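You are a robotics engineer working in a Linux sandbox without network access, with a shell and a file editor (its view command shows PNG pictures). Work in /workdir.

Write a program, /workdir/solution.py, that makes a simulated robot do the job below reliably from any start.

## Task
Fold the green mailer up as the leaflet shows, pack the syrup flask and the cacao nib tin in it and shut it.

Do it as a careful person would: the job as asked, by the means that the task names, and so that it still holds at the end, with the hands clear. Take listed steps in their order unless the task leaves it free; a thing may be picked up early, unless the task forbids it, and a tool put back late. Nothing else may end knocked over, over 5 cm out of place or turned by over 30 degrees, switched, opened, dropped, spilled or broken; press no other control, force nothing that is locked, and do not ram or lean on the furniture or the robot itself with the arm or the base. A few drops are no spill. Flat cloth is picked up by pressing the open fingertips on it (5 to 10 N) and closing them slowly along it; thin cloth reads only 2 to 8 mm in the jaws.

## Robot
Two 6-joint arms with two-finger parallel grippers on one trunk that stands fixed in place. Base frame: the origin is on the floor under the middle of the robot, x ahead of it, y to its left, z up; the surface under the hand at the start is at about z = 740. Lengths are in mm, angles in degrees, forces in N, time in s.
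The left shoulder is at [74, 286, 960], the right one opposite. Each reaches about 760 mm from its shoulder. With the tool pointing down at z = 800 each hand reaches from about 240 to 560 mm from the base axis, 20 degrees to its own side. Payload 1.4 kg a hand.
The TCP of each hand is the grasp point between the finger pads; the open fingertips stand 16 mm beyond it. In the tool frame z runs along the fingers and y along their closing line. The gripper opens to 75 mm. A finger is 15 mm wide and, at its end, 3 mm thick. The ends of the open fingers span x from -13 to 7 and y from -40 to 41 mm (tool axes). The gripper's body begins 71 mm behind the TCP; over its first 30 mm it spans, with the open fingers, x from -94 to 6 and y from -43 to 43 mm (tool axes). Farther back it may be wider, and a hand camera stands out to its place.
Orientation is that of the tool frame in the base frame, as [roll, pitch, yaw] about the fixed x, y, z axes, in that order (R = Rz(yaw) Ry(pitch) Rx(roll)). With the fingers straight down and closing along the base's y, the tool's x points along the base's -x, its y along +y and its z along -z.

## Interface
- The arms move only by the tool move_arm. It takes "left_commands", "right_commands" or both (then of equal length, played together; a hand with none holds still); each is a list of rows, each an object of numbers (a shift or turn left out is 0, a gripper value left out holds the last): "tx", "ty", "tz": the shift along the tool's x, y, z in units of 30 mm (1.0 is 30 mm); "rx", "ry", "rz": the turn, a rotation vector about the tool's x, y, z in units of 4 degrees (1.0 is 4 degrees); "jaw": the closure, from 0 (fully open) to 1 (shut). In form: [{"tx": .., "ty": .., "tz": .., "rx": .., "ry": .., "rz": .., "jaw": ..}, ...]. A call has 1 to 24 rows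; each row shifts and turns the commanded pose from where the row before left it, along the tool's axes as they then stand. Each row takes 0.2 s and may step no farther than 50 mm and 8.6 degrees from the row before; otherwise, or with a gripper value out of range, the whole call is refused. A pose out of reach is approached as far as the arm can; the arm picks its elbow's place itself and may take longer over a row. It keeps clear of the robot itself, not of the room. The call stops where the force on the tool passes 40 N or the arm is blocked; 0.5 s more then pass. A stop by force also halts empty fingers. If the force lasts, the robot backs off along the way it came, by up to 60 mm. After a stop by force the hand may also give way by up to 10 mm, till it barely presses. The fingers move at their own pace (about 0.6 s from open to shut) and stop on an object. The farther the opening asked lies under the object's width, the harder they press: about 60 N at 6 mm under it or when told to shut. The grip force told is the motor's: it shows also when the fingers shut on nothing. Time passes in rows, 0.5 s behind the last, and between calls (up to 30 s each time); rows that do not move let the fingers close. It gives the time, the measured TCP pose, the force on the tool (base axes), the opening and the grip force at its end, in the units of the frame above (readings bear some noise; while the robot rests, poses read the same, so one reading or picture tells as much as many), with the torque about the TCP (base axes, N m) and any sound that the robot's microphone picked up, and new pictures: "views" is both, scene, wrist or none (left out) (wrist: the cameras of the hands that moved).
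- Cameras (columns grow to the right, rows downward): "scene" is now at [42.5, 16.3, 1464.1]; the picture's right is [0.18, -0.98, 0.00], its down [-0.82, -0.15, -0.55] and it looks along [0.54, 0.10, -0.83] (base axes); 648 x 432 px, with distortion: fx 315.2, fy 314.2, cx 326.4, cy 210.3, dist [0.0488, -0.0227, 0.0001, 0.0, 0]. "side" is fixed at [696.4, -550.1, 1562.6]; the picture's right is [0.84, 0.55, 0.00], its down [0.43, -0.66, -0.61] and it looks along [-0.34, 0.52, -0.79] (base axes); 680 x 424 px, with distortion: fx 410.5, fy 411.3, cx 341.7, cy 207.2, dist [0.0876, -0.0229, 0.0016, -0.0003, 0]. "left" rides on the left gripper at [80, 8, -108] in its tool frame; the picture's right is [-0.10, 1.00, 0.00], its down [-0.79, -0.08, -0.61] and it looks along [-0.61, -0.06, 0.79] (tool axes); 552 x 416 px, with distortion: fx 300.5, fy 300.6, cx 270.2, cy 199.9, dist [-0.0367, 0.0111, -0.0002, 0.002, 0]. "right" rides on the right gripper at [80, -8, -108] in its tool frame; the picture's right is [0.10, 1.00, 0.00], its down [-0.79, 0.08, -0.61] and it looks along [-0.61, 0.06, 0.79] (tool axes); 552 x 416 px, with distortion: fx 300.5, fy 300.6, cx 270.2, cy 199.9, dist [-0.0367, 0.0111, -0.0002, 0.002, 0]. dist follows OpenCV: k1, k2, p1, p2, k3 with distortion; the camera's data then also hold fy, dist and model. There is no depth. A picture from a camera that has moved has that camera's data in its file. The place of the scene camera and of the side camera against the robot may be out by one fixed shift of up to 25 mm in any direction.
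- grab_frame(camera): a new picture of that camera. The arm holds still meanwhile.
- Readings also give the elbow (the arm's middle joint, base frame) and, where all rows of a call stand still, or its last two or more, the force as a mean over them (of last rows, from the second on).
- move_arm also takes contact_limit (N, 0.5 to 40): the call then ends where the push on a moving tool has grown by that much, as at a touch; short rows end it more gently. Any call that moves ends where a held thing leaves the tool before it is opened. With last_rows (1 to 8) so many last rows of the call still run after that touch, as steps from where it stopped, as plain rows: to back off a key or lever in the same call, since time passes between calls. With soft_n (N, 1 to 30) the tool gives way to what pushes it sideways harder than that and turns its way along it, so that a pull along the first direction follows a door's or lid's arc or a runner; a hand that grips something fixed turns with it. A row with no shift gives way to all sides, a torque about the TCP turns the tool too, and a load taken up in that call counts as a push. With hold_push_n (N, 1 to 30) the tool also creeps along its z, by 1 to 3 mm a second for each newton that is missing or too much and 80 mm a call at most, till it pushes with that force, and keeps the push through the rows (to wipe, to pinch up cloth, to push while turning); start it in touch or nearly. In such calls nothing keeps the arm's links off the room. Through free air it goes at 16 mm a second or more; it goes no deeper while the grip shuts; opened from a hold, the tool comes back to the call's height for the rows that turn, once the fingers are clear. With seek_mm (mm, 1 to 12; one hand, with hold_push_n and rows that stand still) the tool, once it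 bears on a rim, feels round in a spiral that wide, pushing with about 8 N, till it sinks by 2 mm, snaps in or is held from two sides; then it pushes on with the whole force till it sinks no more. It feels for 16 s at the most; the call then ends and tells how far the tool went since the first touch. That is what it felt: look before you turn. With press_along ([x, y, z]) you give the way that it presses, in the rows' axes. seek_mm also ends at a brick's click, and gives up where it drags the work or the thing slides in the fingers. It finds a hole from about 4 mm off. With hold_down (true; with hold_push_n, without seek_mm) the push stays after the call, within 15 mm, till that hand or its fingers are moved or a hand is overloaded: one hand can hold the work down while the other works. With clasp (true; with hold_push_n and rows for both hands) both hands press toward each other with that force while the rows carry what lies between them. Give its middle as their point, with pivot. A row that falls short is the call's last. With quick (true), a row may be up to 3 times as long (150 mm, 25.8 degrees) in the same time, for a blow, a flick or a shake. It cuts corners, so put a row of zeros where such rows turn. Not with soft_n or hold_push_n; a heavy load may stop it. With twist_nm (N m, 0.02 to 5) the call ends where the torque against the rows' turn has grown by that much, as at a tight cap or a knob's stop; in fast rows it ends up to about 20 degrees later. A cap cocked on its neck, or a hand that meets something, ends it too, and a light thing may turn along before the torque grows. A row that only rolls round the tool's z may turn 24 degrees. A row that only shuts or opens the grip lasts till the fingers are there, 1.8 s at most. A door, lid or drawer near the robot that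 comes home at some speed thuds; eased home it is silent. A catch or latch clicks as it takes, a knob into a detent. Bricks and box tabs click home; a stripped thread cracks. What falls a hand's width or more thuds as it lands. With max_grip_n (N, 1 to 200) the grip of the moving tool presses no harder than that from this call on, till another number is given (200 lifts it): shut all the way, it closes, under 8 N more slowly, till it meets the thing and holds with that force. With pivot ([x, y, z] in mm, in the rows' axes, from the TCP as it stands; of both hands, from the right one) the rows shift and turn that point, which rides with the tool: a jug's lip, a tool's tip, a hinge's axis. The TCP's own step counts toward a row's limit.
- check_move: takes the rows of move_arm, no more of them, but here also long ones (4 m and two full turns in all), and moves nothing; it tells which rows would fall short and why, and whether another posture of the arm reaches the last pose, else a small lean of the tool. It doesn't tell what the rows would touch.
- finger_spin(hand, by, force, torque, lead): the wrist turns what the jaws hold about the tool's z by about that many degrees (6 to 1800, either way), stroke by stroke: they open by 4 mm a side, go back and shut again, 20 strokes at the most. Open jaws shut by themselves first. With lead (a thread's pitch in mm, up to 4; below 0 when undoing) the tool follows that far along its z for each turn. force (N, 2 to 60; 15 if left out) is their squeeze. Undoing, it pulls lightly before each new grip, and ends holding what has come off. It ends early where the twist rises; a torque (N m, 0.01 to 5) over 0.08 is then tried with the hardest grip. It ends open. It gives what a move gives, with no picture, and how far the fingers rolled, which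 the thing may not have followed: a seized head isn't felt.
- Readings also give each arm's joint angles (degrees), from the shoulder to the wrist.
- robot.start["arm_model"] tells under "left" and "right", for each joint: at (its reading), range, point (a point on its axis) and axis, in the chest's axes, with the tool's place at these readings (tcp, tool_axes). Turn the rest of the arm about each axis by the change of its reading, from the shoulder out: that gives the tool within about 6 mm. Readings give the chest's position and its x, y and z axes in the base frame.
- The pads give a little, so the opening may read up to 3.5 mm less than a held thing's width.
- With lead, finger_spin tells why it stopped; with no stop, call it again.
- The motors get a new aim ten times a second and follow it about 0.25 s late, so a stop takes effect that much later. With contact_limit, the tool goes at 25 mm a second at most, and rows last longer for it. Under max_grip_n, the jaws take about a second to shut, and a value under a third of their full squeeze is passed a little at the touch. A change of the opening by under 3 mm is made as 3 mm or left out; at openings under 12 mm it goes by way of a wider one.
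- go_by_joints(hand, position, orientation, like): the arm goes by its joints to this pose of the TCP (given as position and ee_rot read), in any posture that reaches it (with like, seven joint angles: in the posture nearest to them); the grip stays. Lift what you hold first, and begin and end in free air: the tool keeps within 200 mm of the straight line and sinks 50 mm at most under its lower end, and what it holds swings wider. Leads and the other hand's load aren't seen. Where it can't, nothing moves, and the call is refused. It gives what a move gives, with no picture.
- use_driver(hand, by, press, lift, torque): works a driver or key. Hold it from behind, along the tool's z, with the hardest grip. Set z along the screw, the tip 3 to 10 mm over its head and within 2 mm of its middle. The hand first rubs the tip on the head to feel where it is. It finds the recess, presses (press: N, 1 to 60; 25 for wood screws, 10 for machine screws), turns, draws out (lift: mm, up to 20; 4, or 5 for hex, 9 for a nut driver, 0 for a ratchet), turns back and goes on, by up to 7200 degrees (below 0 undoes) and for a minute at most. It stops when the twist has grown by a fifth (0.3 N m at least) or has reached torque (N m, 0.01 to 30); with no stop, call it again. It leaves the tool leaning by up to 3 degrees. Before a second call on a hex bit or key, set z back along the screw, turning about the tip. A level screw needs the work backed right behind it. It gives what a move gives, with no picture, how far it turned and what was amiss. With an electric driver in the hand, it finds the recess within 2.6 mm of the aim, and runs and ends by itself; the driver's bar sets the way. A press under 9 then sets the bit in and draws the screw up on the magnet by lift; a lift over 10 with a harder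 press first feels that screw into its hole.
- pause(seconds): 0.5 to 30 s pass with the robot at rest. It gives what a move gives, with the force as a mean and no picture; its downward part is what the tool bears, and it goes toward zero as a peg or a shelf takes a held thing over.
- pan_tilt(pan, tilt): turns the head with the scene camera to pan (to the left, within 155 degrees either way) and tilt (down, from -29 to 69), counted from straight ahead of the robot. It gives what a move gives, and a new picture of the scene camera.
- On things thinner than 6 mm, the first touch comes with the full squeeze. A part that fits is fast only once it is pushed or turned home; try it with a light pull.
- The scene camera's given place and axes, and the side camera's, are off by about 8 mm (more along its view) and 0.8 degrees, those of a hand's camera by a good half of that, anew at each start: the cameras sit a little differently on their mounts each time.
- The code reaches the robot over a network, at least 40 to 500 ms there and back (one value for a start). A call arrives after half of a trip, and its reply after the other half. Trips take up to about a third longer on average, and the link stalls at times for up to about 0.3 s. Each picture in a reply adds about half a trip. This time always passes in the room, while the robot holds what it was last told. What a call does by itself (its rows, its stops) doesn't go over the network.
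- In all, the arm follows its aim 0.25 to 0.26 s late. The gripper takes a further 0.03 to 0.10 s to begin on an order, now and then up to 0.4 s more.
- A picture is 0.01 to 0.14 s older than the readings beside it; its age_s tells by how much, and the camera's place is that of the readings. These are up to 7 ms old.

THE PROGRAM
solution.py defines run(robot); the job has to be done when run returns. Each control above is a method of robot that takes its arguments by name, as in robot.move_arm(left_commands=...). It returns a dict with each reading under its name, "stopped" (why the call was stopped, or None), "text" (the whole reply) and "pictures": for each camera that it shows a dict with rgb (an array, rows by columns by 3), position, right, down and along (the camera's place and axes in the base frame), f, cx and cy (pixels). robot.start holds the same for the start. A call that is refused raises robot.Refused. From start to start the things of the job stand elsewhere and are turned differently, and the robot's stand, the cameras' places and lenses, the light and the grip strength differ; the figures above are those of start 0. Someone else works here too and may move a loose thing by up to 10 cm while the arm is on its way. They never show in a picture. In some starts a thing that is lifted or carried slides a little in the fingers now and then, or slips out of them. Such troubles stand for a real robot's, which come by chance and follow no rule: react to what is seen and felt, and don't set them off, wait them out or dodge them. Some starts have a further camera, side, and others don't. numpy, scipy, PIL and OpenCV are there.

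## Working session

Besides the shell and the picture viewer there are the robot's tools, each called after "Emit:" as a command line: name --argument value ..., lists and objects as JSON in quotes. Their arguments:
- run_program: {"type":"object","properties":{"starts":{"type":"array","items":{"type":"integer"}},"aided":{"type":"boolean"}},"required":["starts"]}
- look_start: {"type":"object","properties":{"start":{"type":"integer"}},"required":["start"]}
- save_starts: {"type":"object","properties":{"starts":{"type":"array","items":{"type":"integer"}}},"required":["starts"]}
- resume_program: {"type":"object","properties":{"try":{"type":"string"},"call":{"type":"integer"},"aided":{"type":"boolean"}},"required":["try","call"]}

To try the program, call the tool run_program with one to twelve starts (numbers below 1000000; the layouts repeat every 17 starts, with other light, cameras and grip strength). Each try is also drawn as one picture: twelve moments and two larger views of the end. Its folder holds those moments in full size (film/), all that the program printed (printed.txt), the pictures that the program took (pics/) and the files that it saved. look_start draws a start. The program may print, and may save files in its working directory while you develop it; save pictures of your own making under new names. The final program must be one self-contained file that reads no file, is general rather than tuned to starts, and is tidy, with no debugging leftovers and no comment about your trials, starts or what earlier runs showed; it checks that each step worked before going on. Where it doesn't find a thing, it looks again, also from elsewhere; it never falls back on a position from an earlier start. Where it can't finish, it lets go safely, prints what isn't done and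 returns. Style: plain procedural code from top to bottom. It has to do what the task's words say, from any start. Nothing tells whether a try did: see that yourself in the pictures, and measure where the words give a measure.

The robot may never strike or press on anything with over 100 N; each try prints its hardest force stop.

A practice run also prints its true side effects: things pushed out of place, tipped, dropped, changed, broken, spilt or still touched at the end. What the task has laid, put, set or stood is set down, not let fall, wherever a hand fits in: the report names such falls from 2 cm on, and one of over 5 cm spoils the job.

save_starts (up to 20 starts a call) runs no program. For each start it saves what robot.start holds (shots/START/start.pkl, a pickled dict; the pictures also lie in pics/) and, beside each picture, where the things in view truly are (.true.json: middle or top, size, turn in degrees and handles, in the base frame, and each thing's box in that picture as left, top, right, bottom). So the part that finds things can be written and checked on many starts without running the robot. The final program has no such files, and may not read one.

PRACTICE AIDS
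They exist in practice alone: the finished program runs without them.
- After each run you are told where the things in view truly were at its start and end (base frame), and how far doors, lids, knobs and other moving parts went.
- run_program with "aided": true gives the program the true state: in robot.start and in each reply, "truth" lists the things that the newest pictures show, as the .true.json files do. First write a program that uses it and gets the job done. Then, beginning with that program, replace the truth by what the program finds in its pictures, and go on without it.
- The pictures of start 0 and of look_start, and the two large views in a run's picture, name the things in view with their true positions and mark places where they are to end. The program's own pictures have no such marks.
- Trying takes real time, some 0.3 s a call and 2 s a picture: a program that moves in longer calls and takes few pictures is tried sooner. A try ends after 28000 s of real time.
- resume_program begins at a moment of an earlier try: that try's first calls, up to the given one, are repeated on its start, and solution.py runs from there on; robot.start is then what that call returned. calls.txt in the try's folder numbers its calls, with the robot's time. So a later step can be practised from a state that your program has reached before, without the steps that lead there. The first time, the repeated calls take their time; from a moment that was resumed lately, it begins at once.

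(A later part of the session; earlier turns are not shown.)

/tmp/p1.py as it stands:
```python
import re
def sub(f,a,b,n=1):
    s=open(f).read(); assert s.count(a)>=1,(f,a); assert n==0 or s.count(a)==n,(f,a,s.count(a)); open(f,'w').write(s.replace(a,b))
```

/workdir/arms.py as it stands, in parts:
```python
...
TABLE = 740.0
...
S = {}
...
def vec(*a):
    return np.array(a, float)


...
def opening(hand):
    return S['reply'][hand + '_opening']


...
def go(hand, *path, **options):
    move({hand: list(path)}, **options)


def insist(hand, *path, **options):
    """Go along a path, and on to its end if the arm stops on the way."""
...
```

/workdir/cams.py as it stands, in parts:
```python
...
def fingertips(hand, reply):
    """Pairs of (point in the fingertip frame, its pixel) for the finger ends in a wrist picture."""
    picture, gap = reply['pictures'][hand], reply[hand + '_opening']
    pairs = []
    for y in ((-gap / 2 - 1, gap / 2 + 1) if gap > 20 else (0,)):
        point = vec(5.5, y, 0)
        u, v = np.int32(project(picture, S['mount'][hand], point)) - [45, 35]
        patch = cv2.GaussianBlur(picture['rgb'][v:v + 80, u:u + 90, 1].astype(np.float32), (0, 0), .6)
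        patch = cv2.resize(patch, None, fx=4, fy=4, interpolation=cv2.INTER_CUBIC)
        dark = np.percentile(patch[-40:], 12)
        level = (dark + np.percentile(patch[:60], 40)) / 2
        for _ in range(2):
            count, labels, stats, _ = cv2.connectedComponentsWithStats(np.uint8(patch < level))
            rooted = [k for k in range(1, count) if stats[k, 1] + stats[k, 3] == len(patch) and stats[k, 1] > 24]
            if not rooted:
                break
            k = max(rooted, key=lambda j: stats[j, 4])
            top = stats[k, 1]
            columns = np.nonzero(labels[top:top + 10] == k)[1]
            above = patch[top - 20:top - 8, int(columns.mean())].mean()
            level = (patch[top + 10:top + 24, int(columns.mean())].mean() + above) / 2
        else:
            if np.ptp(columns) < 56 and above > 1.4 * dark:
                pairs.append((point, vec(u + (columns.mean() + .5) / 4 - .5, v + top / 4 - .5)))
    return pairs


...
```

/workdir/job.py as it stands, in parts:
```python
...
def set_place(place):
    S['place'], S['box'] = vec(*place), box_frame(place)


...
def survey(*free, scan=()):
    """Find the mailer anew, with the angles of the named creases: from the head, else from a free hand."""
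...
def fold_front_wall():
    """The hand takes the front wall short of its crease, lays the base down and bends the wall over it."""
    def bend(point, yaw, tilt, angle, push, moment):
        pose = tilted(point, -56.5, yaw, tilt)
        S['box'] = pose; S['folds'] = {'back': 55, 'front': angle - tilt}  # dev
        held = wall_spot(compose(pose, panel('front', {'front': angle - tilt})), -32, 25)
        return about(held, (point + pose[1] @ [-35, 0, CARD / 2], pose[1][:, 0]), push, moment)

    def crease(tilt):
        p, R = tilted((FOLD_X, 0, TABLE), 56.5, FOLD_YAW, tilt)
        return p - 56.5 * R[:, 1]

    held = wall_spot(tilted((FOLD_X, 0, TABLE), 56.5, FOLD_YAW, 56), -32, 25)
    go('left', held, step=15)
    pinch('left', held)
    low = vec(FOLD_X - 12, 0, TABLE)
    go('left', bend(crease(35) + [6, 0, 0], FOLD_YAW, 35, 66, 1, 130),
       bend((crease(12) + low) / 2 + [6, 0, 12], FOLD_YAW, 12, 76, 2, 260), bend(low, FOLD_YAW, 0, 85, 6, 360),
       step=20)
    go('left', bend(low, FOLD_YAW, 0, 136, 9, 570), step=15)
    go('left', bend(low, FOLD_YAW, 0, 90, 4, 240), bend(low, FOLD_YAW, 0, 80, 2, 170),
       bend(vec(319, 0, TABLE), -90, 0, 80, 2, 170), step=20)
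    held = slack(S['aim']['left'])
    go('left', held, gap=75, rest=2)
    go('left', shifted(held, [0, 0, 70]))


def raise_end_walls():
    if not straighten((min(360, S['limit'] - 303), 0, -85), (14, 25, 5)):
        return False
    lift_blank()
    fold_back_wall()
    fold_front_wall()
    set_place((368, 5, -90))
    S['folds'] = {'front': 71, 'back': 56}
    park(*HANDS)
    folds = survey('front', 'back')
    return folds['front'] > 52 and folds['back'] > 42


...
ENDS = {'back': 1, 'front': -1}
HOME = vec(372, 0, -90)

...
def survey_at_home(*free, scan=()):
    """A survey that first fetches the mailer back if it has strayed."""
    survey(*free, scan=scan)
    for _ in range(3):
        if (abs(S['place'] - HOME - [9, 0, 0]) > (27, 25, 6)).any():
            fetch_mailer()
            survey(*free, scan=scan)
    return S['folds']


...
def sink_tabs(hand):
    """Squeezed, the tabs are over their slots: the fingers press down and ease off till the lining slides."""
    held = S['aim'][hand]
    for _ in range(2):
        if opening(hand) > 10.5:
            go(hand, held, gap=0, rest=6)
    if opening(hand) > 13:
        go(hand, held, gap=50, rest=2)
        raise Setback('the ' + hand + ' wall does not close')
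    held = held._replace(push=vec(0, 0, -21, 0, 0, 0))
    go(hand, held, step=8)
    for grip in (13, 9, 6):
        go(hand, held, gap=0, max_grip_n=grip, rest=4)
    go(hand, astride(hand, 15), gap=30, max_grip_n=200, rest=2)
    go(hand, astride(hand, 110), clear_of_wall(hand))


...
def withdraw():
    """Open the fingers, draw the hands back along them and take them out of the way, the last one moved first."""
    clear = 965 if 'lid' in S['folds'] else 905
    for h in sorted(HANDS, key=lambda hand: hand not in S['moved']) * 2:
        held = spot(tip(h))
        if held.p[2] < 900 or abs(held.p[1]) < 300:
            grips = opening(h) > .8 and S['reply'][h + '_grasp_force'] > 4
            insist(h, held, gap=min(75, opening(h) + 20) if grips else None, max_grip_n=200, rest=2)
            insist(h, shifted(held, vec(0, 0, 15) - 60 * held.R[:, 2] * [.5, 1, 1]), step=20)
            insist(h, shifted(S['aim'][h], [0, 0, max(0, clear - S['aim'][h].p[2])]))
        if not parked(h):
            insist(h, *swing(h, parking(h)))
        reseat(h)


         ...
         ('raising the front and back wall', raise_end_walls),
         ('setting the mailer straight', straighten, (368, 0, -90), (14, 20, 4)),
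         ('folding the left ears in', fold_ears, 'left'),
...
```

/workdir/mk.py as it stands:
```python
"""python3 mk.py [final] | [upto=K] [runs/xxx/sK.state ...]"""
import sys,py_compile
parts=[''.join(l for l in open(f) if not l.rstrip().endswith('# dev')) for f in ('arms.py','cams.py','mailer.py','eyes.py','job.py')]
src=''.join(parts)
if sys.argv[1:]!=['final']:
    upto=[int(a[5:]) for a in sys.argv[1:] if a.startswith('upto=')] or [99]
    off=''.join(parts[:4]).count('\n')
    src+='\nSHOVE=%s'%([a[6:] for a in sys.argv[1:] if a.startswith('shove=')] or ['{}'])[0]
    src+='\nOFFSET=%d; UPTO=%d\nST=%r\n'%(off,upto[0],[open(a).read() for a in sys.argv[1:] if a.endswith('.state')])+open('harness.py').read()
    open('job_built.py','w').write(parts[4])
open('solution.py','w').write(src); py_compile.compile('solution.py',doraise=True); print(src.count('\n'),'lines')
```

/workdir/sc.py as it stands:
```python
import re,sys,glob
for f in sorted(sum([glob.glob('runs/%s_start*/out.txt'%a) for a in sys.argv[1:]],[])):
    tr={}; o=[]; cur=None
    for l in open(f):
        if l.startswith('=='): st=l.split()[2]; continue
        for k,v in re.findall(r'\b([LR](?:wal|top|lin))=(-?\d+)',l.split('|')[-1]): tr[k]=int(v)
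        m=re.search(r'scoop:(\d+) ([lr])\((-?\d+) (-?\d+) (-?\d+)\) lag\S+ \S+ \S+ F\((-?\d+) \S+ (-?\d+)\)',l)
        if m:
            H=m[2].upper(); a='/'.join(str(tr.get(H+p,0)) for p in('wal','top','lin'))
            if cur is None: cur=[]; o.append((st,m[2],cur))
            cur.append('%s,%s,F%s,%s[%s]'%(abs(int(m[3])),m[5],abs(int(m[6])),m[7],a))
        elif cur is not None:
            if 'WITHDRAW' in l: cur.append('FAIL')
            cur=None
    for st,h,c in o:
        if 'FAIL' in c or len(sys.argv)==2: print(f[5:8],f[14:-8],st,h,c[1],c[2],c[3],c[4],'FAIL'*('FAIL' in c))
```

```bash
cd /workdir; python3 sc.py 050
```

```text
050 102 3 r 244,1,F1,6[0/0/0] 235,16,F2,-1[4/2/2] 246,1,F1,2[0/2/2] 219,3,F3,-1[4/2/2] 
050 102 7 r 244,2,F0,7[2/-2/-2] 235,17,F2,0[7/1/0] 246,1,F2,6[7/1/0] 217,3,F0,0[7/1/0] 
050 102 9 l 245,0,F2,6[0/0/0] 236,15,F2,0[4/2/2] 246,1,F1,0[0/2/2] 219,2,F2,-1[4/2/2] 
050 129 3 r 247,2,F2,6[0/0/0] 235,16,F2,-1[4/2/2] 246,2,F3,6[0/2/2] 223,3,F2,0[4/2/2] 
050 129 7 r 246,2,F1,7[2/-1/-1] 235,17,F2,-2[7/1/1] 248,2,F1,4[4/1/1] 221,2,F0,1[4/1/1] 
050 129 9 l 246,1,F1,5[1/0/0] 233,15,F3,0[4/2/2] 248,2,F0,4[0/2/2] 221,3,F1,0[3/2/2] 
050 137 3 r 244,0,F1,6[0/0/0] 236,15,F2,-1[4/2/2] 246,2,F2,6[0/2/2] 221,3,F3,3[4/2/2] 
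050 137 7 r 244,0,F0,5[2/0/0] 235,11,F4,0[6/0/0] 244,1,F3,8[6/0/0] 218,3,F3,2[6/0/0] 
050 137 9 l 245,1,F0,6[0/0/0] 240,15,F3,0[3/2/2] 246,2,F2,7[0/2/2] 221,4,F1,0[4/2/2] 
050 140 3 r 245,2,F2,8[0/0/0] 235,17,F3,0[3/2/2] 248,3,F0,4[0/2/2] 220,3,F1,-1[4/2/2] 
050 140 7 r 244,1,F1,6[2/-2/-2] 236,16,F2,-1[6/1/1] 246,2,F2,4[6/1/1] 218,3,F2,-1[6/1/1] 
050 140 9 l 246,1,F0,5[0/0/0] 242,15,F4,-1[3/2/2] 248,1,F1,6[0/2/2] 219,3,F2,-1[4/2/2] 
050 142 3 r 245,1,F1,4[0/0/0] 234,16,F2,-1[4/2/2] 247,2,F1,6[0/2/2] 221,3,F2,1[4/2/2] 
050 142 7 r 246,1,F0,7[2/0/0] 234,15,F2,0[7/0/0] 247,2,F0,5[5/0/0] 219,3,F2,-1[5/0/0] 
050 142 9 l 244,0,F1,5[0/0/0] 235,15,F2,0[4/2/2] 246,1,F2,6[0/2/2] 220,1,F1,-1[4/2/2] 
050 143 3 r 244,1,F1,7[0/0/0] 236,16,F3,0[3/2/2] 246,2,F1,6[0/2/2] 218,3,F1,-1[4/2/2] 
050 143 7 r 245,1,F1,6[2/0/0] 236,16,F3,-1[7/0/0] 247,2,F2,7[5/0/0] 219,3,F1,1[5/0/0] 
050 143 9 l 244,1,F0,7[0/0/0] 237,15,F4,0[3/3/3] 245,2,F0,3[0/1/1] 218,3,F1,0[4/1/1] 
050 144 3 r 245,1,F1,5[0/0/0] 236,16,F3,0[4/2/2] 246,2,F1,2[0/2/2] 220,4,F2,0[4/2/2] 
050 144 7 r 245,1,F1,6[2/-2/-2] 236,15,F3,0[6/1/0] 246,1,F3,7[4/1/0] 220,3,F1,2[4/1/0] 
050 144 9 l 244,1,F1,8[0/0/0] 235,15,F1,0[3/2/2] 245,2,F1,6[0/2/2] 220,4,F2,1[4/2/2] 
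050 148 3 r 245,1,F1,5[0/0/0] 236,15,F3,0[4/2/2] 247,1,F1,5[0/2/2] 221,2,F0,0[4/2/2] 
050 148 7 r 245,1,F0,7[2/-2/-2] 236,15,F4,0[7/0/0] 248,1,F2,6[7/0/0] 219,2,F2,0[7/0/0] 
050 148 9 l 245,0,F0,7[1/0/0] 238,14,F4,-1[4/2/2] 245,2,F2,7[0/2/2] 221,3,F2,1[4/2/2] 
050 149 3 r 244,1,F1,6[0/0/0] 235,15,F1,0[4/2/2] 247,2,F1,5[0/2/2] 219,4,F2,0[4/2/2] 
050 149 7 r 245,1,F1,7[0/0/0] 236,15,F3,-2[4/0/0] 247,2,F1,5[2/0/0] 219,3,F1,0[5/2/0] 
050 149 9 l 246,1,F0,3[0/0/0] 238,19,F3,0[4/3/3] 246,2,F1,4[0/1/1] 233,3,F7,3[0/1/1] FAIL
050 149 9 l 246,1,F1,5[0/1/1] 239,17,F3,-1[3/3/1] 247,1,F1,2[0/1/1] 221,2,F2,0[4/1/1] 
050 150 3 r 243,2,F1,8[0/0/0] 235,17,F3,-2[4/2/2] 248,2,F1,2[0/2/2] 219,3,F1,-1[4/2/2] 
050 150 7 r 244,1,F1,7[2/-2/-2] 235,16,F3,-2[7/0/0] 245,2,F2,7[5/0/0] 218,3,F3,-1[5/0/0] 
050 150 9 l 245,2,F1,7[0/0/0] 236,19,F3,-1[5/3/3] 247,3,F1,4[0/1/1] 236,4,F10,4[0/1/1] 
050 151 3 r 244,0,F1,8[0/0/0] 235,16,F2,-1[3/2/2] 247,3,F1,6[0/2/2] 220,5,F3,0[4/2/2] 
050 151 7 r 246,1,F1,4[2/-2/-2] 235,16,F2,-1[5/1/0] 245,2,F2,6[5/1/0] 219,5,F0,1[5/1/0] 
050 152 3 r 245,2,F1,6[0/0/0] 236,17,F3,-1[4/2/2] 247,3,F1,8[0/2/2] 220,4,F1,2[4/2/2] 
050 152 7 r 245,2,F0,8[2/-2/-2] 236,18,F4,-1[7/1/1] 246,3,F2,6[5/1/1] 218,4,F1,0[5/1/1] 
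050 152 9 l 245,1,F1,6[0/0/0] 238,16,F3,0[4/3/2] 246,2,F1,4[0/1/2] 220,3,F1,1[5/1/2] 
```

```bash
cd /workdir; cat > /tmp/e1.py <<'EOF'
exec(open('/tmp/p1.py').read())
sub('job.py',"bend(vec(319, 0, TABLE), -90, 0, 80, 2, 170)","bend(vec(326, 0, TABLE), -90, 0, 80, 2, 170)")
sub('job.py',"set_place((368, 5, -90))","set_place((375, 5, -90))")
sub('job.py',"straighten, (368, 0, -90), (14, 20, 4))","straighten, (376, 0, -90), (10, 20, 4))")
sub('job.py',"HOME = vec(372, 0, -90)","HOME = vec(378, 0, -90)")
sub('job.py',"""    survey(*free, scan=scan)
    for _ in range(3):
        if (abs(S['place'] - HOME - [9, 0, 0]) > (27, 25, 6)).any():
""","""    leeway = (28, 28, 7) if survey(*free, scan=scan).get('left wall', 0) > 80 else (19, 25, 6)
    for _ in range(3):
        if (abs(S['place'] - HOME - [5, 0, 0]) > leeway).any():
""")
sub('job.py',"""    go(hand, held, step=8)
    for grip in (13, 9, 6):
        go(hand, held, gap=0, max_grip_n=grip, rest=4)
""","""    insist(hand, held, step=8)
    for grip in (13, 9, 6):
        insist(hand, held, gap=0, max_grip_n=grip, rest=4)
""")
sub('job.py',"""            insist(h, held, gap=min(75, opening(h) + 20) if grips else None, max_grip_n=200, rest=2)
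""","""            insist(h, held, step=15)
            insist(h, held, gap=min(75, opening(h) + 20) if grips else None, max_grip_n=200, rest=2)
""")
sub('cams.py',"""            rooted = [k for k in range(1, count) if stats[k, 1] + stats[k, 3] == len(patch) and stats[k, 1] > 24]
""","""            rooted = [k for k in range(1, count)
                      if stats[k, 1] + stats[k, 3] == len(patch) and 24 < stats[k, 1] < len(patch) - 24]
""")
EOF
python3 /tmp/e1.py; for a in 1:3:4 1:5:9; do python3 dry.py ${a%%:*} ${a#*:} | cut -c1-220; done
```

```text
18 t44 lift_blank 261 r 12 | boxr -1.2 f-1.2 right_lining 11
19 t46 lift_blank 264 l 6 | boxl -3.4 body front 5 | boxr -1.2 f-1.2 right_lining 0
20 t48 lift_blank 265 l 7 | boxl -7.2 f+1.3 front 0 | boxr -1.2 f-1.2 right_lining 0
21 t49 lift_blank 270 r 3 | boxl -3.4 body front 0
22 t54 lift_blank 271 r 17 | boxl -3.4 body front 0
23 t57 fold_back_wall 291 l 13 | boxl -0.4 f+1.1 front 12
24 t61 fold_back_wall 293 l 15 | boxl -0.4 f-1.1 front 14 | far -605
25 t64 fold_back_wall 294 l 14 | boxl -0.4 f+1.1 front 13 | boxplate 6.2 left_lining 
26 t66 fold_back_wall 295 l 2 | boxl 3.6 f+1.1 front 0 | boxplate 6.2 left_lining 
27 t68 fold_front_wall 311 l 10 | boxl 3.6 f+1.1 front 1 | boxplate 6.2 left_lining 
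28 t70 fold_front_wall 312 l 4 | boxl -0.4 f+1.1 front 0 | boxplate 6.2 left_lining 
29 t73 fold_front_wall 314 l 10 | plate 3.3 cam  l 3 | boxl -0.4 f-1.2 front 9 | far -613
30 t75 fold_front_wall 317 l 7 | boxl -0.4 f-1.1 front 6 | far -613
31 t79 fold_front_wall 318 l 15 | boxl -0.4 f+1.2 front 14
== 3 raise_end_walls True t85 calls 34 [375.   5. -90.]
== 4 straighten (376, 0, -90) (10, 20, 4) True t85 calls 34 [375.   5. -90.]
The mailer is folded, packed and shut.
3 t11 sweep_ear 410 l 19 | boxl 2.1 f+1.1 left_back_ear 18
== 5 fold_ears left True t35 calls 12 [368.   5. -90.]
14 t42 hold 384 l 10 | boxl 1.2 f+1.3 left_back_ear 9
15 t46 sweep_ear 410 r 19 | boxl 1.2 f+1.3 left_back_ear 0 | boxr 1.5 f-1.1 right_back_ear 18
16 t49 sweep_ear 412 r 11 | boxl 0.4 f+1.3 left_back_ear 10
17 t51 sweep_ear 413 r 6 | boxl 1.1 f+1.4 left_back_ear 5
18 t54 sweep_ear 414 r 11 | boxl 0.2 f+1.3 left_back_ear 10
19 t57 sweep_ear 410 r 9 | boxl 1.2 f+1.3 left_back_ear 8
20 t60 sweep_ear 412 r 11 | boxl 1.2 f+1.3 left_back_ear 10
21 t62 sweep_ear 413 r 6 | boxl 1.2 f+1.3 left_back_ear 5
22 t65 sweep_ear 414 r 11 | boxl 1.2 f+1.3 left_back_ear 10
== 6 fold_ears right True t71 calls 24 [368.   5. -90.]
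26 t77 hold 384 l 10 | boxl 1.2 f+1.3 left_back_ear 9
27 t79 scoop 223 r 8 | boxl 1.2 f+1.3 left_back_ear 1
28 t81 scoop 225 r 5 | boxl 1.2 f+1.3 left_back_ear 0
29 t84 scoop 227 r 9 | boxl 1.2 f+1.3 left_back_ear 0
30 t86 scoop 229 r 9 | boxl 1.2 f+1.3 left_back_ear 0
31 t89 scoop 231 r 9 | boxl 1.2 f+1.3 left_back_ear 0
32 t90 scoop 233 r 1 | boxl 1.2 f+1.3 left_back_ear 0
33 t92 raise_door 449 r 5 | boxl 1.2 f+1.3 left_back_ear 4 | boxr -11.4 f-1.2 right_lining 4
34 t95 raise_door 450 r 12 | hands 10.7 body f+1.0 11 | boxl 1.2 f+1.3 left_back_ear 11 | boxr -1.9 f+1.1 right_lining 11
35 t98 crease_right_wall 459 r 14 | boxl 1.2 f+1.3 left_back_ear 13
== 7 crease_right_wall True t103 calls 37 [368.   5. -90.]
42 t117 draw_wall 476 l 6 | boxl -0.9 f-1.1 left_back_ear 5
43 t119 draw_wall 478 l 6 | boxl 1.7 f-1.1 left_back_ear 5
46 t124 draw_wall 476 l 5 | boxl -0.7 f+1.1 left_front_ear 4
47 t125 draw_wall 478 l 4 | boxl 1.7 f+1.1 left_front_ear 3
52 t137 stand_end_walls 502 l 9 | boxl -0.9 f+1.1 left_front_ear 8
53 t140 stand_end_walls 502 l 10 | boxl -1.0 f+1.1 left_front_ear 9
54 t142 stand_end_walls 507 l 5 | boxl -1.0 f+1.1 left_front_ear 0
55 t144 stand_end_walls 513 l 8 | boxl -0.2 f-1.1 left_back_ear 7
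56 t146 stand_end_walls 513 l 3 | boxl -0.7 f-1.1 left_back_ear 2
57 t148 roll_wall 606 r 6 | boxl -0.3 f-1.1 left_back_ear 5
58 t151 wrap 551 r 10 | boxl -0.3 f-1.1 left_back_ear 9
59 t152 wrap 553 r 3 | boxl -0.3 f-1.1 left_back_ear 2
60 t154 wrap 555 r 8 | boxl -0.3 f-1.1 left_back_ear 7 | boxr 3.6 f-1.1 right_wall 7
61 t157 wrap 560 r 8 | boxl -0.3 f-1.1 left_back_ear 7 | boxr 1.4 f-1.3 right_wall 7
62 t158 wrap 561 r 1 | boxl -0.3 f-1.1 left_back_ear 0 | boxr 1.4 f-1.3 right_wall 0
63 t160 wrap 564 r 6 | boxl -0.3 f-1.1 left_back_ear 5 | boxr -1.9 f+1.2 right_lining 5
64 t162 sink_tabs 581 r 7 | plate 11.1 cam  r 6 | boxl -0.3 f-1.1 left_back_ear 0 | boxr -1.9 f+1.2 right_lining 0
65 t164 sink_tabs 583 r 5 | plate 11.1 cam  r 0 | boxl -0.3 f-1.1 left_back_ear 0 | boxr -1.9 f+1.2 right_lining 0
66 t166 sink_tabs 583 r 5 | plate 11.1 cam  r 0 | boxl -0.3 f-1.1 left_back_ear 0 | boxr -1.9 f+1.2 right_lining 0
67 t167 sink_tabs 583 r 5 | plate 11.1 cam  r 0 | boxl -0.3 f-1.1 left_back_ear 0 | boxr -1.9 f+1.2 right_lining 0
68 t169 sink_tabs 584 r 5 | boxl -0.3 f-1.1 left_back_ear 0
69 t172 sink_tabs 585 r 11 | boxl -0.3 f-1.1 left_back_ear 0
70 t175 seat_wall 593 r 10 | boxl -0.3 f-1.1 left_back_ear 1
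71 t179 seat_wall 594 r 14 | boxl -0.3 f-1.1 left_back_ear 1 | boxr 0.3 f-1.1 right_top 13
72 t182 seat_wall 595 r 15 | boxl -0.3 f-1.1 left_back_ear 0 | boxr 1.1 f-1.1 right_top 0
73 t185 close_right_wall 639 l 8 | ik 7 l [ 14  33 127   4  47 110] 7 | boxl -2.3 f+1.1 left_front_ear 5
74 t188 close_right_wall 640 l 10 | ik 8 l [ 13  25 126  12  44 109] 1
== 8 close_right_wall True t190 calls 75 [368.   5. -90.]
77 t195 close_left_wall 652 r 4 | boxr -3.9 f+1.1 right_lining 0
78 t196 close_left_wall 653 r 2 | boxr -3.9 f+1.1 right_lining 0
79 t199 scoop 223 l 8 | boxr -3.9 f+1.1 right_lining 1
80 t200 scoop 225 l 5 | boxr -3.9 f+1.1 right_lining 0
81 t203 scoop 227 l 9 | boxr -3.9 f+1.1 right_lining 0
82 t206 scoop 229 l 9 | boxr -3.9 f+1.1 right_lining 0
83 t208 scoop 231 l 9 | boxr -3.9 f+1.1 right_lining 0
84 t209 scoop 233 l 1 | boxr -3.9 f+1.1 right_lining 0
85 t211 raise_door 449 l 5 | boxl -11.4 f+1.2 left_lining 4 | boxr -3.9 f+1.1 right_lining 4
86 t214 raise_door 450 l 9 | boxr -3.9 f+1.1 right_lining 8
87 t216 close_left_wall 658 l 10 | boxr -3.9 f+1.1 right_lining 9
88 t218 roll_wall 606 l 6 | boxr -3.9 f+1.1 right_lining 0
89 t221 wrap 551 l 10 | boxr -3.9 f+1.1 right_lining 9
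90 t223 wrap 553 l 3 | boxr -3.9 f+1.1 right_lining 2
91 t225 wrap 555 l 8 | hands 9.1 j5 j5 7 | boxl 3.6 f+1.1 left_wall 7 | boxr -3.9 f+1.1 right_lining 7
92 t227 wrap 560 l 8 | hands 12.4 j5 j5 1 | boxl 1.4 f+1.2 left_wall 7 | boxr -3.9 f+1.1 right_lining 7
93 t228 wrap 561 l 1 | hands 23.7 j5 j5 0 | boxl 1.4 f+1.2 left_wall 0 | boxr -3.9 f+1.1 right_lining 0
94 t230 wrap 564 l 6 | boxl -1.9 f-1.2 left_lining 5 | boxr -3.9 f+1.1 right_lining 5
95 t233 sink_tabs 581 l 7 | plate 10.7 cam  l 6 | boxl -1.9 f-1.2 left_lining 0 | boxr -3.9 f+1.1 right_lining 0
96 t234 sink_tabs 583 l 5 | plate 10.7 cam  l 0 | boxl -1.9 f-1.2 left_lining 0 | boxr -3.9 f+1.1 right_lining 0
97 t236 sink_tabs 583 l 5 | plate 10.7 cam  l 0 | boxl -1.9 f-1.2 left_lining 0 | boxr -3.9 f+1.1 right_lining 0
98 t238 sink_tabs 583 l 5 | plate 10.7 cam  l 0 | boxl -1.9 f-1.2 left_lining 0 | boxr -3.9 f+1.1 right_lining 0
99 t240 sink_tabs 584 l 5 | boxr -3.9 f+1.1 right_lining 0
100 t243 sink_tabs 585 l 11 | boxr -3.9 f+1.1 right_lining 0
101 t246 seat_wall 593 l 10 | boxr -3.9 f+1.1 right_lining 1
102 t249 seat_wall 594 l 14 | boxl 0.3 f+1.1 left_top 13 | boxr -3.9 f+1.1 right_lining 1
103 t253 seat_wall 595 l 15 | boxl 1.1 f+1.1 left_top 0 | boxr -3.9 f+1.1 right_lining 0
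== 9 close_left_wall True t259 calls 106 [368.   5. -90.]
The mailer is folded, packed and shut.
```

```bash
cd /workdir; python3 mk.py
```

```text
1785 lines
```

Emit:
run_program --starts '[102,151,149,171,172,173,174,175,176,181,184,186]' --aided true

```text
start 102: the program ran to its end; ended at 471 s after 215 calls; force stops 0; side effects: none; picture: runs/051_start102/film.png
truly, at the start (base frame, mm): green mailer middle [317.0, -108.0, 741.0], turned -82.0 degrees; syrup flask middle [333.0, 226.0, 751.0], turned 20.0 degrees; green mailer inside top [321.0, -107.0, 743.0], turned -82.0 degrees; cacao nib tin middle [545.0, -312.0, 750.0], turned -115.0 degrees; green mailer left inner wall middle [288.0, 93.0, 741.0], turned to 0.0 degrees (shut 90.0, open 0.0); green mailer left wall top middle [293.0, 56.0, 741.0], turned to 0.0 degrees (shut 90.0, open 0.0); green mailer left outer wall middle [299.0, 19.0, 741.0], turned to -0.0 degrees (shut 90.0, open 0.0); green mailer left front ear middle [212.0, -7.0, 741.0], turned to -0.0 degrees (shut 90.0, open 0.0); green mailer left back ear middle [389.0, 19.0, 741.0], turned to 0.0 degrees (shut 90.0, open 0.0); green mailer front wall middle [228.0, -121.0, 741.0], turned to 0.0 degrees (shut 90.0, open 0.0); green mailer left lid wing middle [480.0, 25.0, 741.0], turned to 0.0 degrees (shut 90.0, open 0.0); green mailer back wall middle [408.0, -95.0, 741.0], turned to -0.0 degrees (shut 90.0, open 0.0); green mailer right inner wall middle [347.0, -309.0, 741.0], turned to 0.0 degrees (shut 90.0, open 0.0); green mailer right wall top middle [342.0, -272.0, 741.0], turned to 0.0 degrees (shut 90.0, open 0.0); green mailer lid middle [496.0, -82.0, 741.0], turned to -0.0 degrees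 (shut 90.0, open 0.0); green mailer right front ear middle [246.0, -235.0, 741.0], turned to -0.0 degrees (shut 90.0, open 0.0)
truly, at the end (base frame, mm): green mailer middle [392.0, -58.0, 791.0], turned -131.0 degrees; syrup flask middle [346.0, 417.0, 751.0], turned 56.0 degrees; green mailer inside top [395.0, -60.0, 788.0], turned -131.0 degrees; cacao nib tin middle [431.0, -428.0, 750.0], turned -133.0 degrees; green mailer right inner wall middle [347.0, -227.0, 836.0], turned to -1.2 degrees (shut 90.0, open 0.0); green mailer right wall top middle [343.0, -193.0, 821.0], turned to -1.2 degrees (shut 90.0, open 0.0); green mailer right front ear middle [338.0, -133.0, 859.0], turned to 85.2 degrees (shut 90.0, open 0.0); green mailer right outer wall middle [336.0, -159.0, 805.0], turned to 55.7 degrees (shut 90.0, open 0.0); green mailer right back ear middle [377.0, -168.0, 767.0], turned to 83.0 degrees (shut 90.0, open 0.0); green mailer right lid wing middle [435.0, -239.0, 742.0], turned to 0.1 degrees (shut 90.0, open 0.0); green mailer front wall middle [382.0, -49.0, 871.0], turned to 55.1 degrees (shut 90.0, open 0.0); green mailer lid middle [506.0, -158.0, 742.0], turned to 0.3 degrees (shut 90.0, open 0.0); green mailer back wall middle [439.0, -99.0, 742.0], turned to 59.9 degrees (shut 90.0, open 0.0); green mailer left inner wall middle [526.0, 95.0, 791.0], turned to 0.1 degrees (shut 90.0, open 0.0); green mailer left wall top middle [502.0, 67.0, 791.0], turned to -0.2 degrees (shut 90.0, open 0.0); green mailer tuck flap middle [571.0, -214.0, 742.0], turned to 1.3 degrees (shut 90.0, open 0.0)
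truly, parts that move: green mailer left inner wall turns from 90 (shut) to 0 (open) degrees: 0 at the start, 0 to 0.2 on the way, 0.1 at the end; green mailer left wall top turns from 90 (shut) to 0 (open) degrees: 0 at the start, -0.2 to 0.2 on the way, -0.2 at the end; green mailer left outer wall turns from 90 (shut) to 0 (open) degrees: -0 at the start, -1.6 to 1.3 on the way, 0 at the end; green mailer left front ear turns from 90 (shut) to 0 (open) degrees: -0 at the start, -1.8 to 168.3 on the way, 83.6 at the end; green mailer left back ear turns from 90 (shut) to 0 (open) degrees: 0 at the start, -0.2 to 160 on the way, 83.4 at the end; green mailer front wall turns from 90 (shut) to 0 (open) degrees: 0 at the start, -2.7 to 137.4 on the way, 55.1 at the end; green mailer left lid wing turns from 90 (shut) to 0 (open) degrees: 0 at the start, -0.5 to 1 on the way, -0.5 at the end; green mailer back wall turns from 90 (shut) to 0 (open) degrees: -0 at the start, -0 to 136.7 on the way, 59.9 at the end
Not done: rolling the right wall over, rolling the left wall over, packing the flask, packing the tin, folding the wings, folding the tuck flap, shutting the lid. the mailer is not seen as expected

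start 151: the program ran to its end; ended at 242 s after 119 calls; force stops 0; side effects: none; picture: runs/051_start151/film.png
truly, at the start (base frame, mm): green mailer middle [365.0, 48.0, 741.0], turned -111.0 degrees; syrup flask middle [509.0, 366.0, 751.0], turned -3.0 degrees; green mailer inside top [369.0, 47.0, 743.0], turned -111.0 degrees; cacao nib tin middle [536.0, -238.0, 750.0], turned 80.0 degrees; green mailer right inner wall middle [293.0, -142.0, 741.0], turned to 0.0 degrees (shut 90.0, open 0.0); green mailer left inner wall middle [437.0, 238.0, 741.0], turned to 0.0 degrees (shut 90.0, open 0.0); green mailer right wall top middle [307.0, -107.0, 741.0], turned to 0.0 degrees (shut 90.0, open 0.0); green mailer left front ear middle [322.0, 187.0, 741.0], turned to -0.0 degrees (shut 90.0, open 0.0); green mailer left wall top middle [424.0, 203.0, 741.0], turned to 0.0 degrees (shut 90.0, open 0.0); green mailer right lid wing middle [496.0, -117.0, 741.0], turned to 0.0 degrees (shut 90.0, open 0.0); green mailer right back ear middle [408.0, -91.0, 741.0], turned to 0.0 degrees (shut 90.0, open 0.0); basil capsule middle [497.0, 895.0, 751.0], turned -90.0 degrees
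truly, at the end (base frame, mm): green mailer middle [394.0, 8.0, 759.0], turned -48.0 degrees; syrup flask middle [515.0, 386.0, 751.0], turned -9.0 degrees; green mailer inside top [398.0, 11.0, 760.0], turned -48.0 degrees; cacao nib tin middle [459.0, -408.0, 750.0], turned 58.0 degrees; green mailer left inner wall middle [260.0, 160.0, 759.0], turned to -0.1 degrees (shut 90.0, open 0.0); green mailer right front ear middle [419.0, -124.0, 806.0], turned to -0.2 degrees (shut 90.0, open 0.0); green mailer left wall top middle [284.0, 133.0, 759.0], turned to 0.1 degrees (shut 90.0, open 0.0); green mailer left back ear middle [383.0, 152.0, 742.0], turned to 1.1 degrees (shut 90.0, open 0.0); green mailer left lid wing middle [456.0, 207.0, 743.0], turned to 1.3 degrees (shut 90.0, open 0.0); green mailer left outer wall middle [309.0, 104.0, 759.0], turned to -0.1 degrees (shut 90.0, open 0.0); green mailer left front ear middle [266.0, 48.0, 806.0], turned to -0.8 degrees (shut 90.0, open 0.0); green mailer front wall middle [342.0, -38.0, 807.0], turned to 43.0 degrees (shut 90.0, open 0.0); green mailer right inner wall middle [530.0, -143.0, 763.0], turned to -0.8 degrees (shut 90.0, open 0.0); green mailer right wall top middle [505.0, -115.0, 762.0], turned to -0.6 degrees (shut 90.0, open 0.0); green mailer right outer wall middle [480.0, -87.0, 761.0], turned to 2.4 degrees (shut 90.0, open 0.0); green mailer lid middle [527.0, 126.0, 742.0], turned to 0.3 degrees (shut 90.0, open 0.0)
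truly, parts that move: green mailer right inner wall turns from 90 (shut) to 0 (open) degrees: 0 at the start, -1.3 to 8.5 on the way, -0.8 at the end; green mailer left inner wall turns from 90 (shut) to 0 (open) degrees: 0 at the start, -0.1 to 0 on the way, -0.1 at the end; green mailer right wall top turns from 90 (shut) to 0 (open) degrees: 0 at the start, -1.1 to 7.9 on the way, -0.6 at the end; green mailer left front ear turns from 90 (shut) to 0 (open) degrees: -0 at the start, -0.8 to -0 on the way, -0.8 at the end; green mailer left wall top turns from 90 (shut) to 0 (open) degrees: 0 at the start, 0 to 0.2 on the way, 0.1 at the end; green mailer right lid wing turns from 90 (shut) to 0 (open) degrees: 0 at the start, 0 to 0 on the way, 0 at the end; green mailer right back ear turns from 90 (shut) to 0 (open) degrees: 0 at the start, 0 to 0.7 on the way, 0.7 at the end; green mailer left outer wall turns from 90 (shut) to 0 (open) degrees: -0 at the start, -0.3 to 2.3 on the way, -0.1 at the end
Not done: raising the front and back wall, setting the mailer straight, folding the left ears in, folding the right ears in, creasing the right wall, rolling the right wall over, rolling the left wall over, packing the flask, packing the tin, folding the wings, folding the tuck flap, shutting the lid. the mailer is not seen as expected

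start 149: the program ran to its end; ended at 613 s after 291 calls; force stops 0; side effects: none; picture: runs/051_start149/film.png
truly, at the start (base frame, mm): green mailer middle [423.0, 70.0, 741.0], turned -70.0 degrees; syrup flask middle [560.0, 445.0, 751.0], turned 65.0 degrees; green mailer inside top [427.0, 71.0, 743.0], turned -70.0 degrees; cacao nib tin middle [539.0, -237.0, 750.0], turned 50.0 degrees; green mailer left wall top middle [366.0, 226.0, 741.0], turned to 0.0 degrees (shut 90.0, open 0.0); green mailer left outer wall middle [379.0, 190.0, 741.0], turned to -0.0 degrees (shut 90.0, open 0.0); green mailer left inner wall middle [353.0, 261.0, 741.0], turned to 0.0 degrees (shut 90.0, open 0.0); green mailer left front ear middle [299.0, 147.0, 741.0], turned to -0.0 degrees (shut 90.0, open 0.0); green mailer left back ear middle [468.0, 209.0, 741.0], turned to 0.0 degrees (shut 90.0, open 0.0); green mailer front wall middle [338.0, 39.0, 741.0], turned to 0.0 degrees (shut 90.0, open 0.0); green mailer back wall middle [508.0, 101.0, 741.0], turned to -0.0 degrees (shut 90.0, open 0.0); green mailer left lid wing middle [555.0, 232.0, 741.0], turned to 0.0 degrees (shut 90.0, open 0.0); green mailer lid middle [592.0, 131.0, 741.0], turned to -0.0 degrees (shut 90.0, open 0.0); green mailer right front ear middle [378.0, -69.0, 741.0], turned to -0.0 degrees (shut 90.0, open 0.0); green mailer right outer wall middle [467.0, -51.0, 741.0], turned to -0.0 degrees (shut 90.0, open 0.0); green mailer right back ear middle [546.0, -8.0, 741.0], turned to 0.0 degrees (shut 90.0, open 0.0)
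truly, at the end (base frame, mm): green mailer middle [398.0, -2.0, 741.0], turned -89.0 degrees; syrup flask middle [427.0, -13.0, 754.0], turned -89.0 degrees; green mailer inside top [402.0, -2.0, 743.0], turned -89.0 degrees; cacao nib tin middle [426.0, -3.0, 775.0], turned 91.0 degrees; green mailer left wall top middle [396.0, 88.0, 810.0], turned to 91.3 degrees (shut 90.0, open 0.0); green mailer right wall top middle [400.0, -92.0, 810.0], turned to 90.4 degrees (shut 90.0, open 0.0); green mailer left front ear middle [364.0, 88.0, 775.0], turned to 89.5 degrees (shut 90.0, open 0.0); green mailer right front ear middle [368.0, -93.0, 775.0], turned to 89.5 degrees (shut 90.0, open 0.0); green mailer left outer wall middle [396.0, 92.0, 776.0], turned to 89.6 degrees (shut 90.0, open 0.0); green mailer right outer wall middle [400.0, -95.0, 776.0], turned to 89.6 degrees (shut 90.0, open 0.0); green mailer left inner wall middle [396.0, 85.0, 776.0], turned to 88.1 degrees (shut 90.0, open 0.0); green mailer left lid wing middle [398.0, 79.0, 783.0], turned to 92.7 degrees (shut 90.0, open 0.0); green mailer right inner wall middle [400.0, -88.0, 777.0], turned to 89.0 degrees (shut 90.0, open 0.0); green mailer right lid wing middle [401.0, -82.0, 783.0], turned to 92.6 degrees (shut 90.0, open 0.0); green mailer left back ear middle [427.0, 89.0, 774.0], turned to 89.5 degrees (shut 90.0, open 0.0); green mailer right back ear middle [431.0, -91.0, 774.0], turned to 89.5 degrees (shut 90.0, open 0.0)
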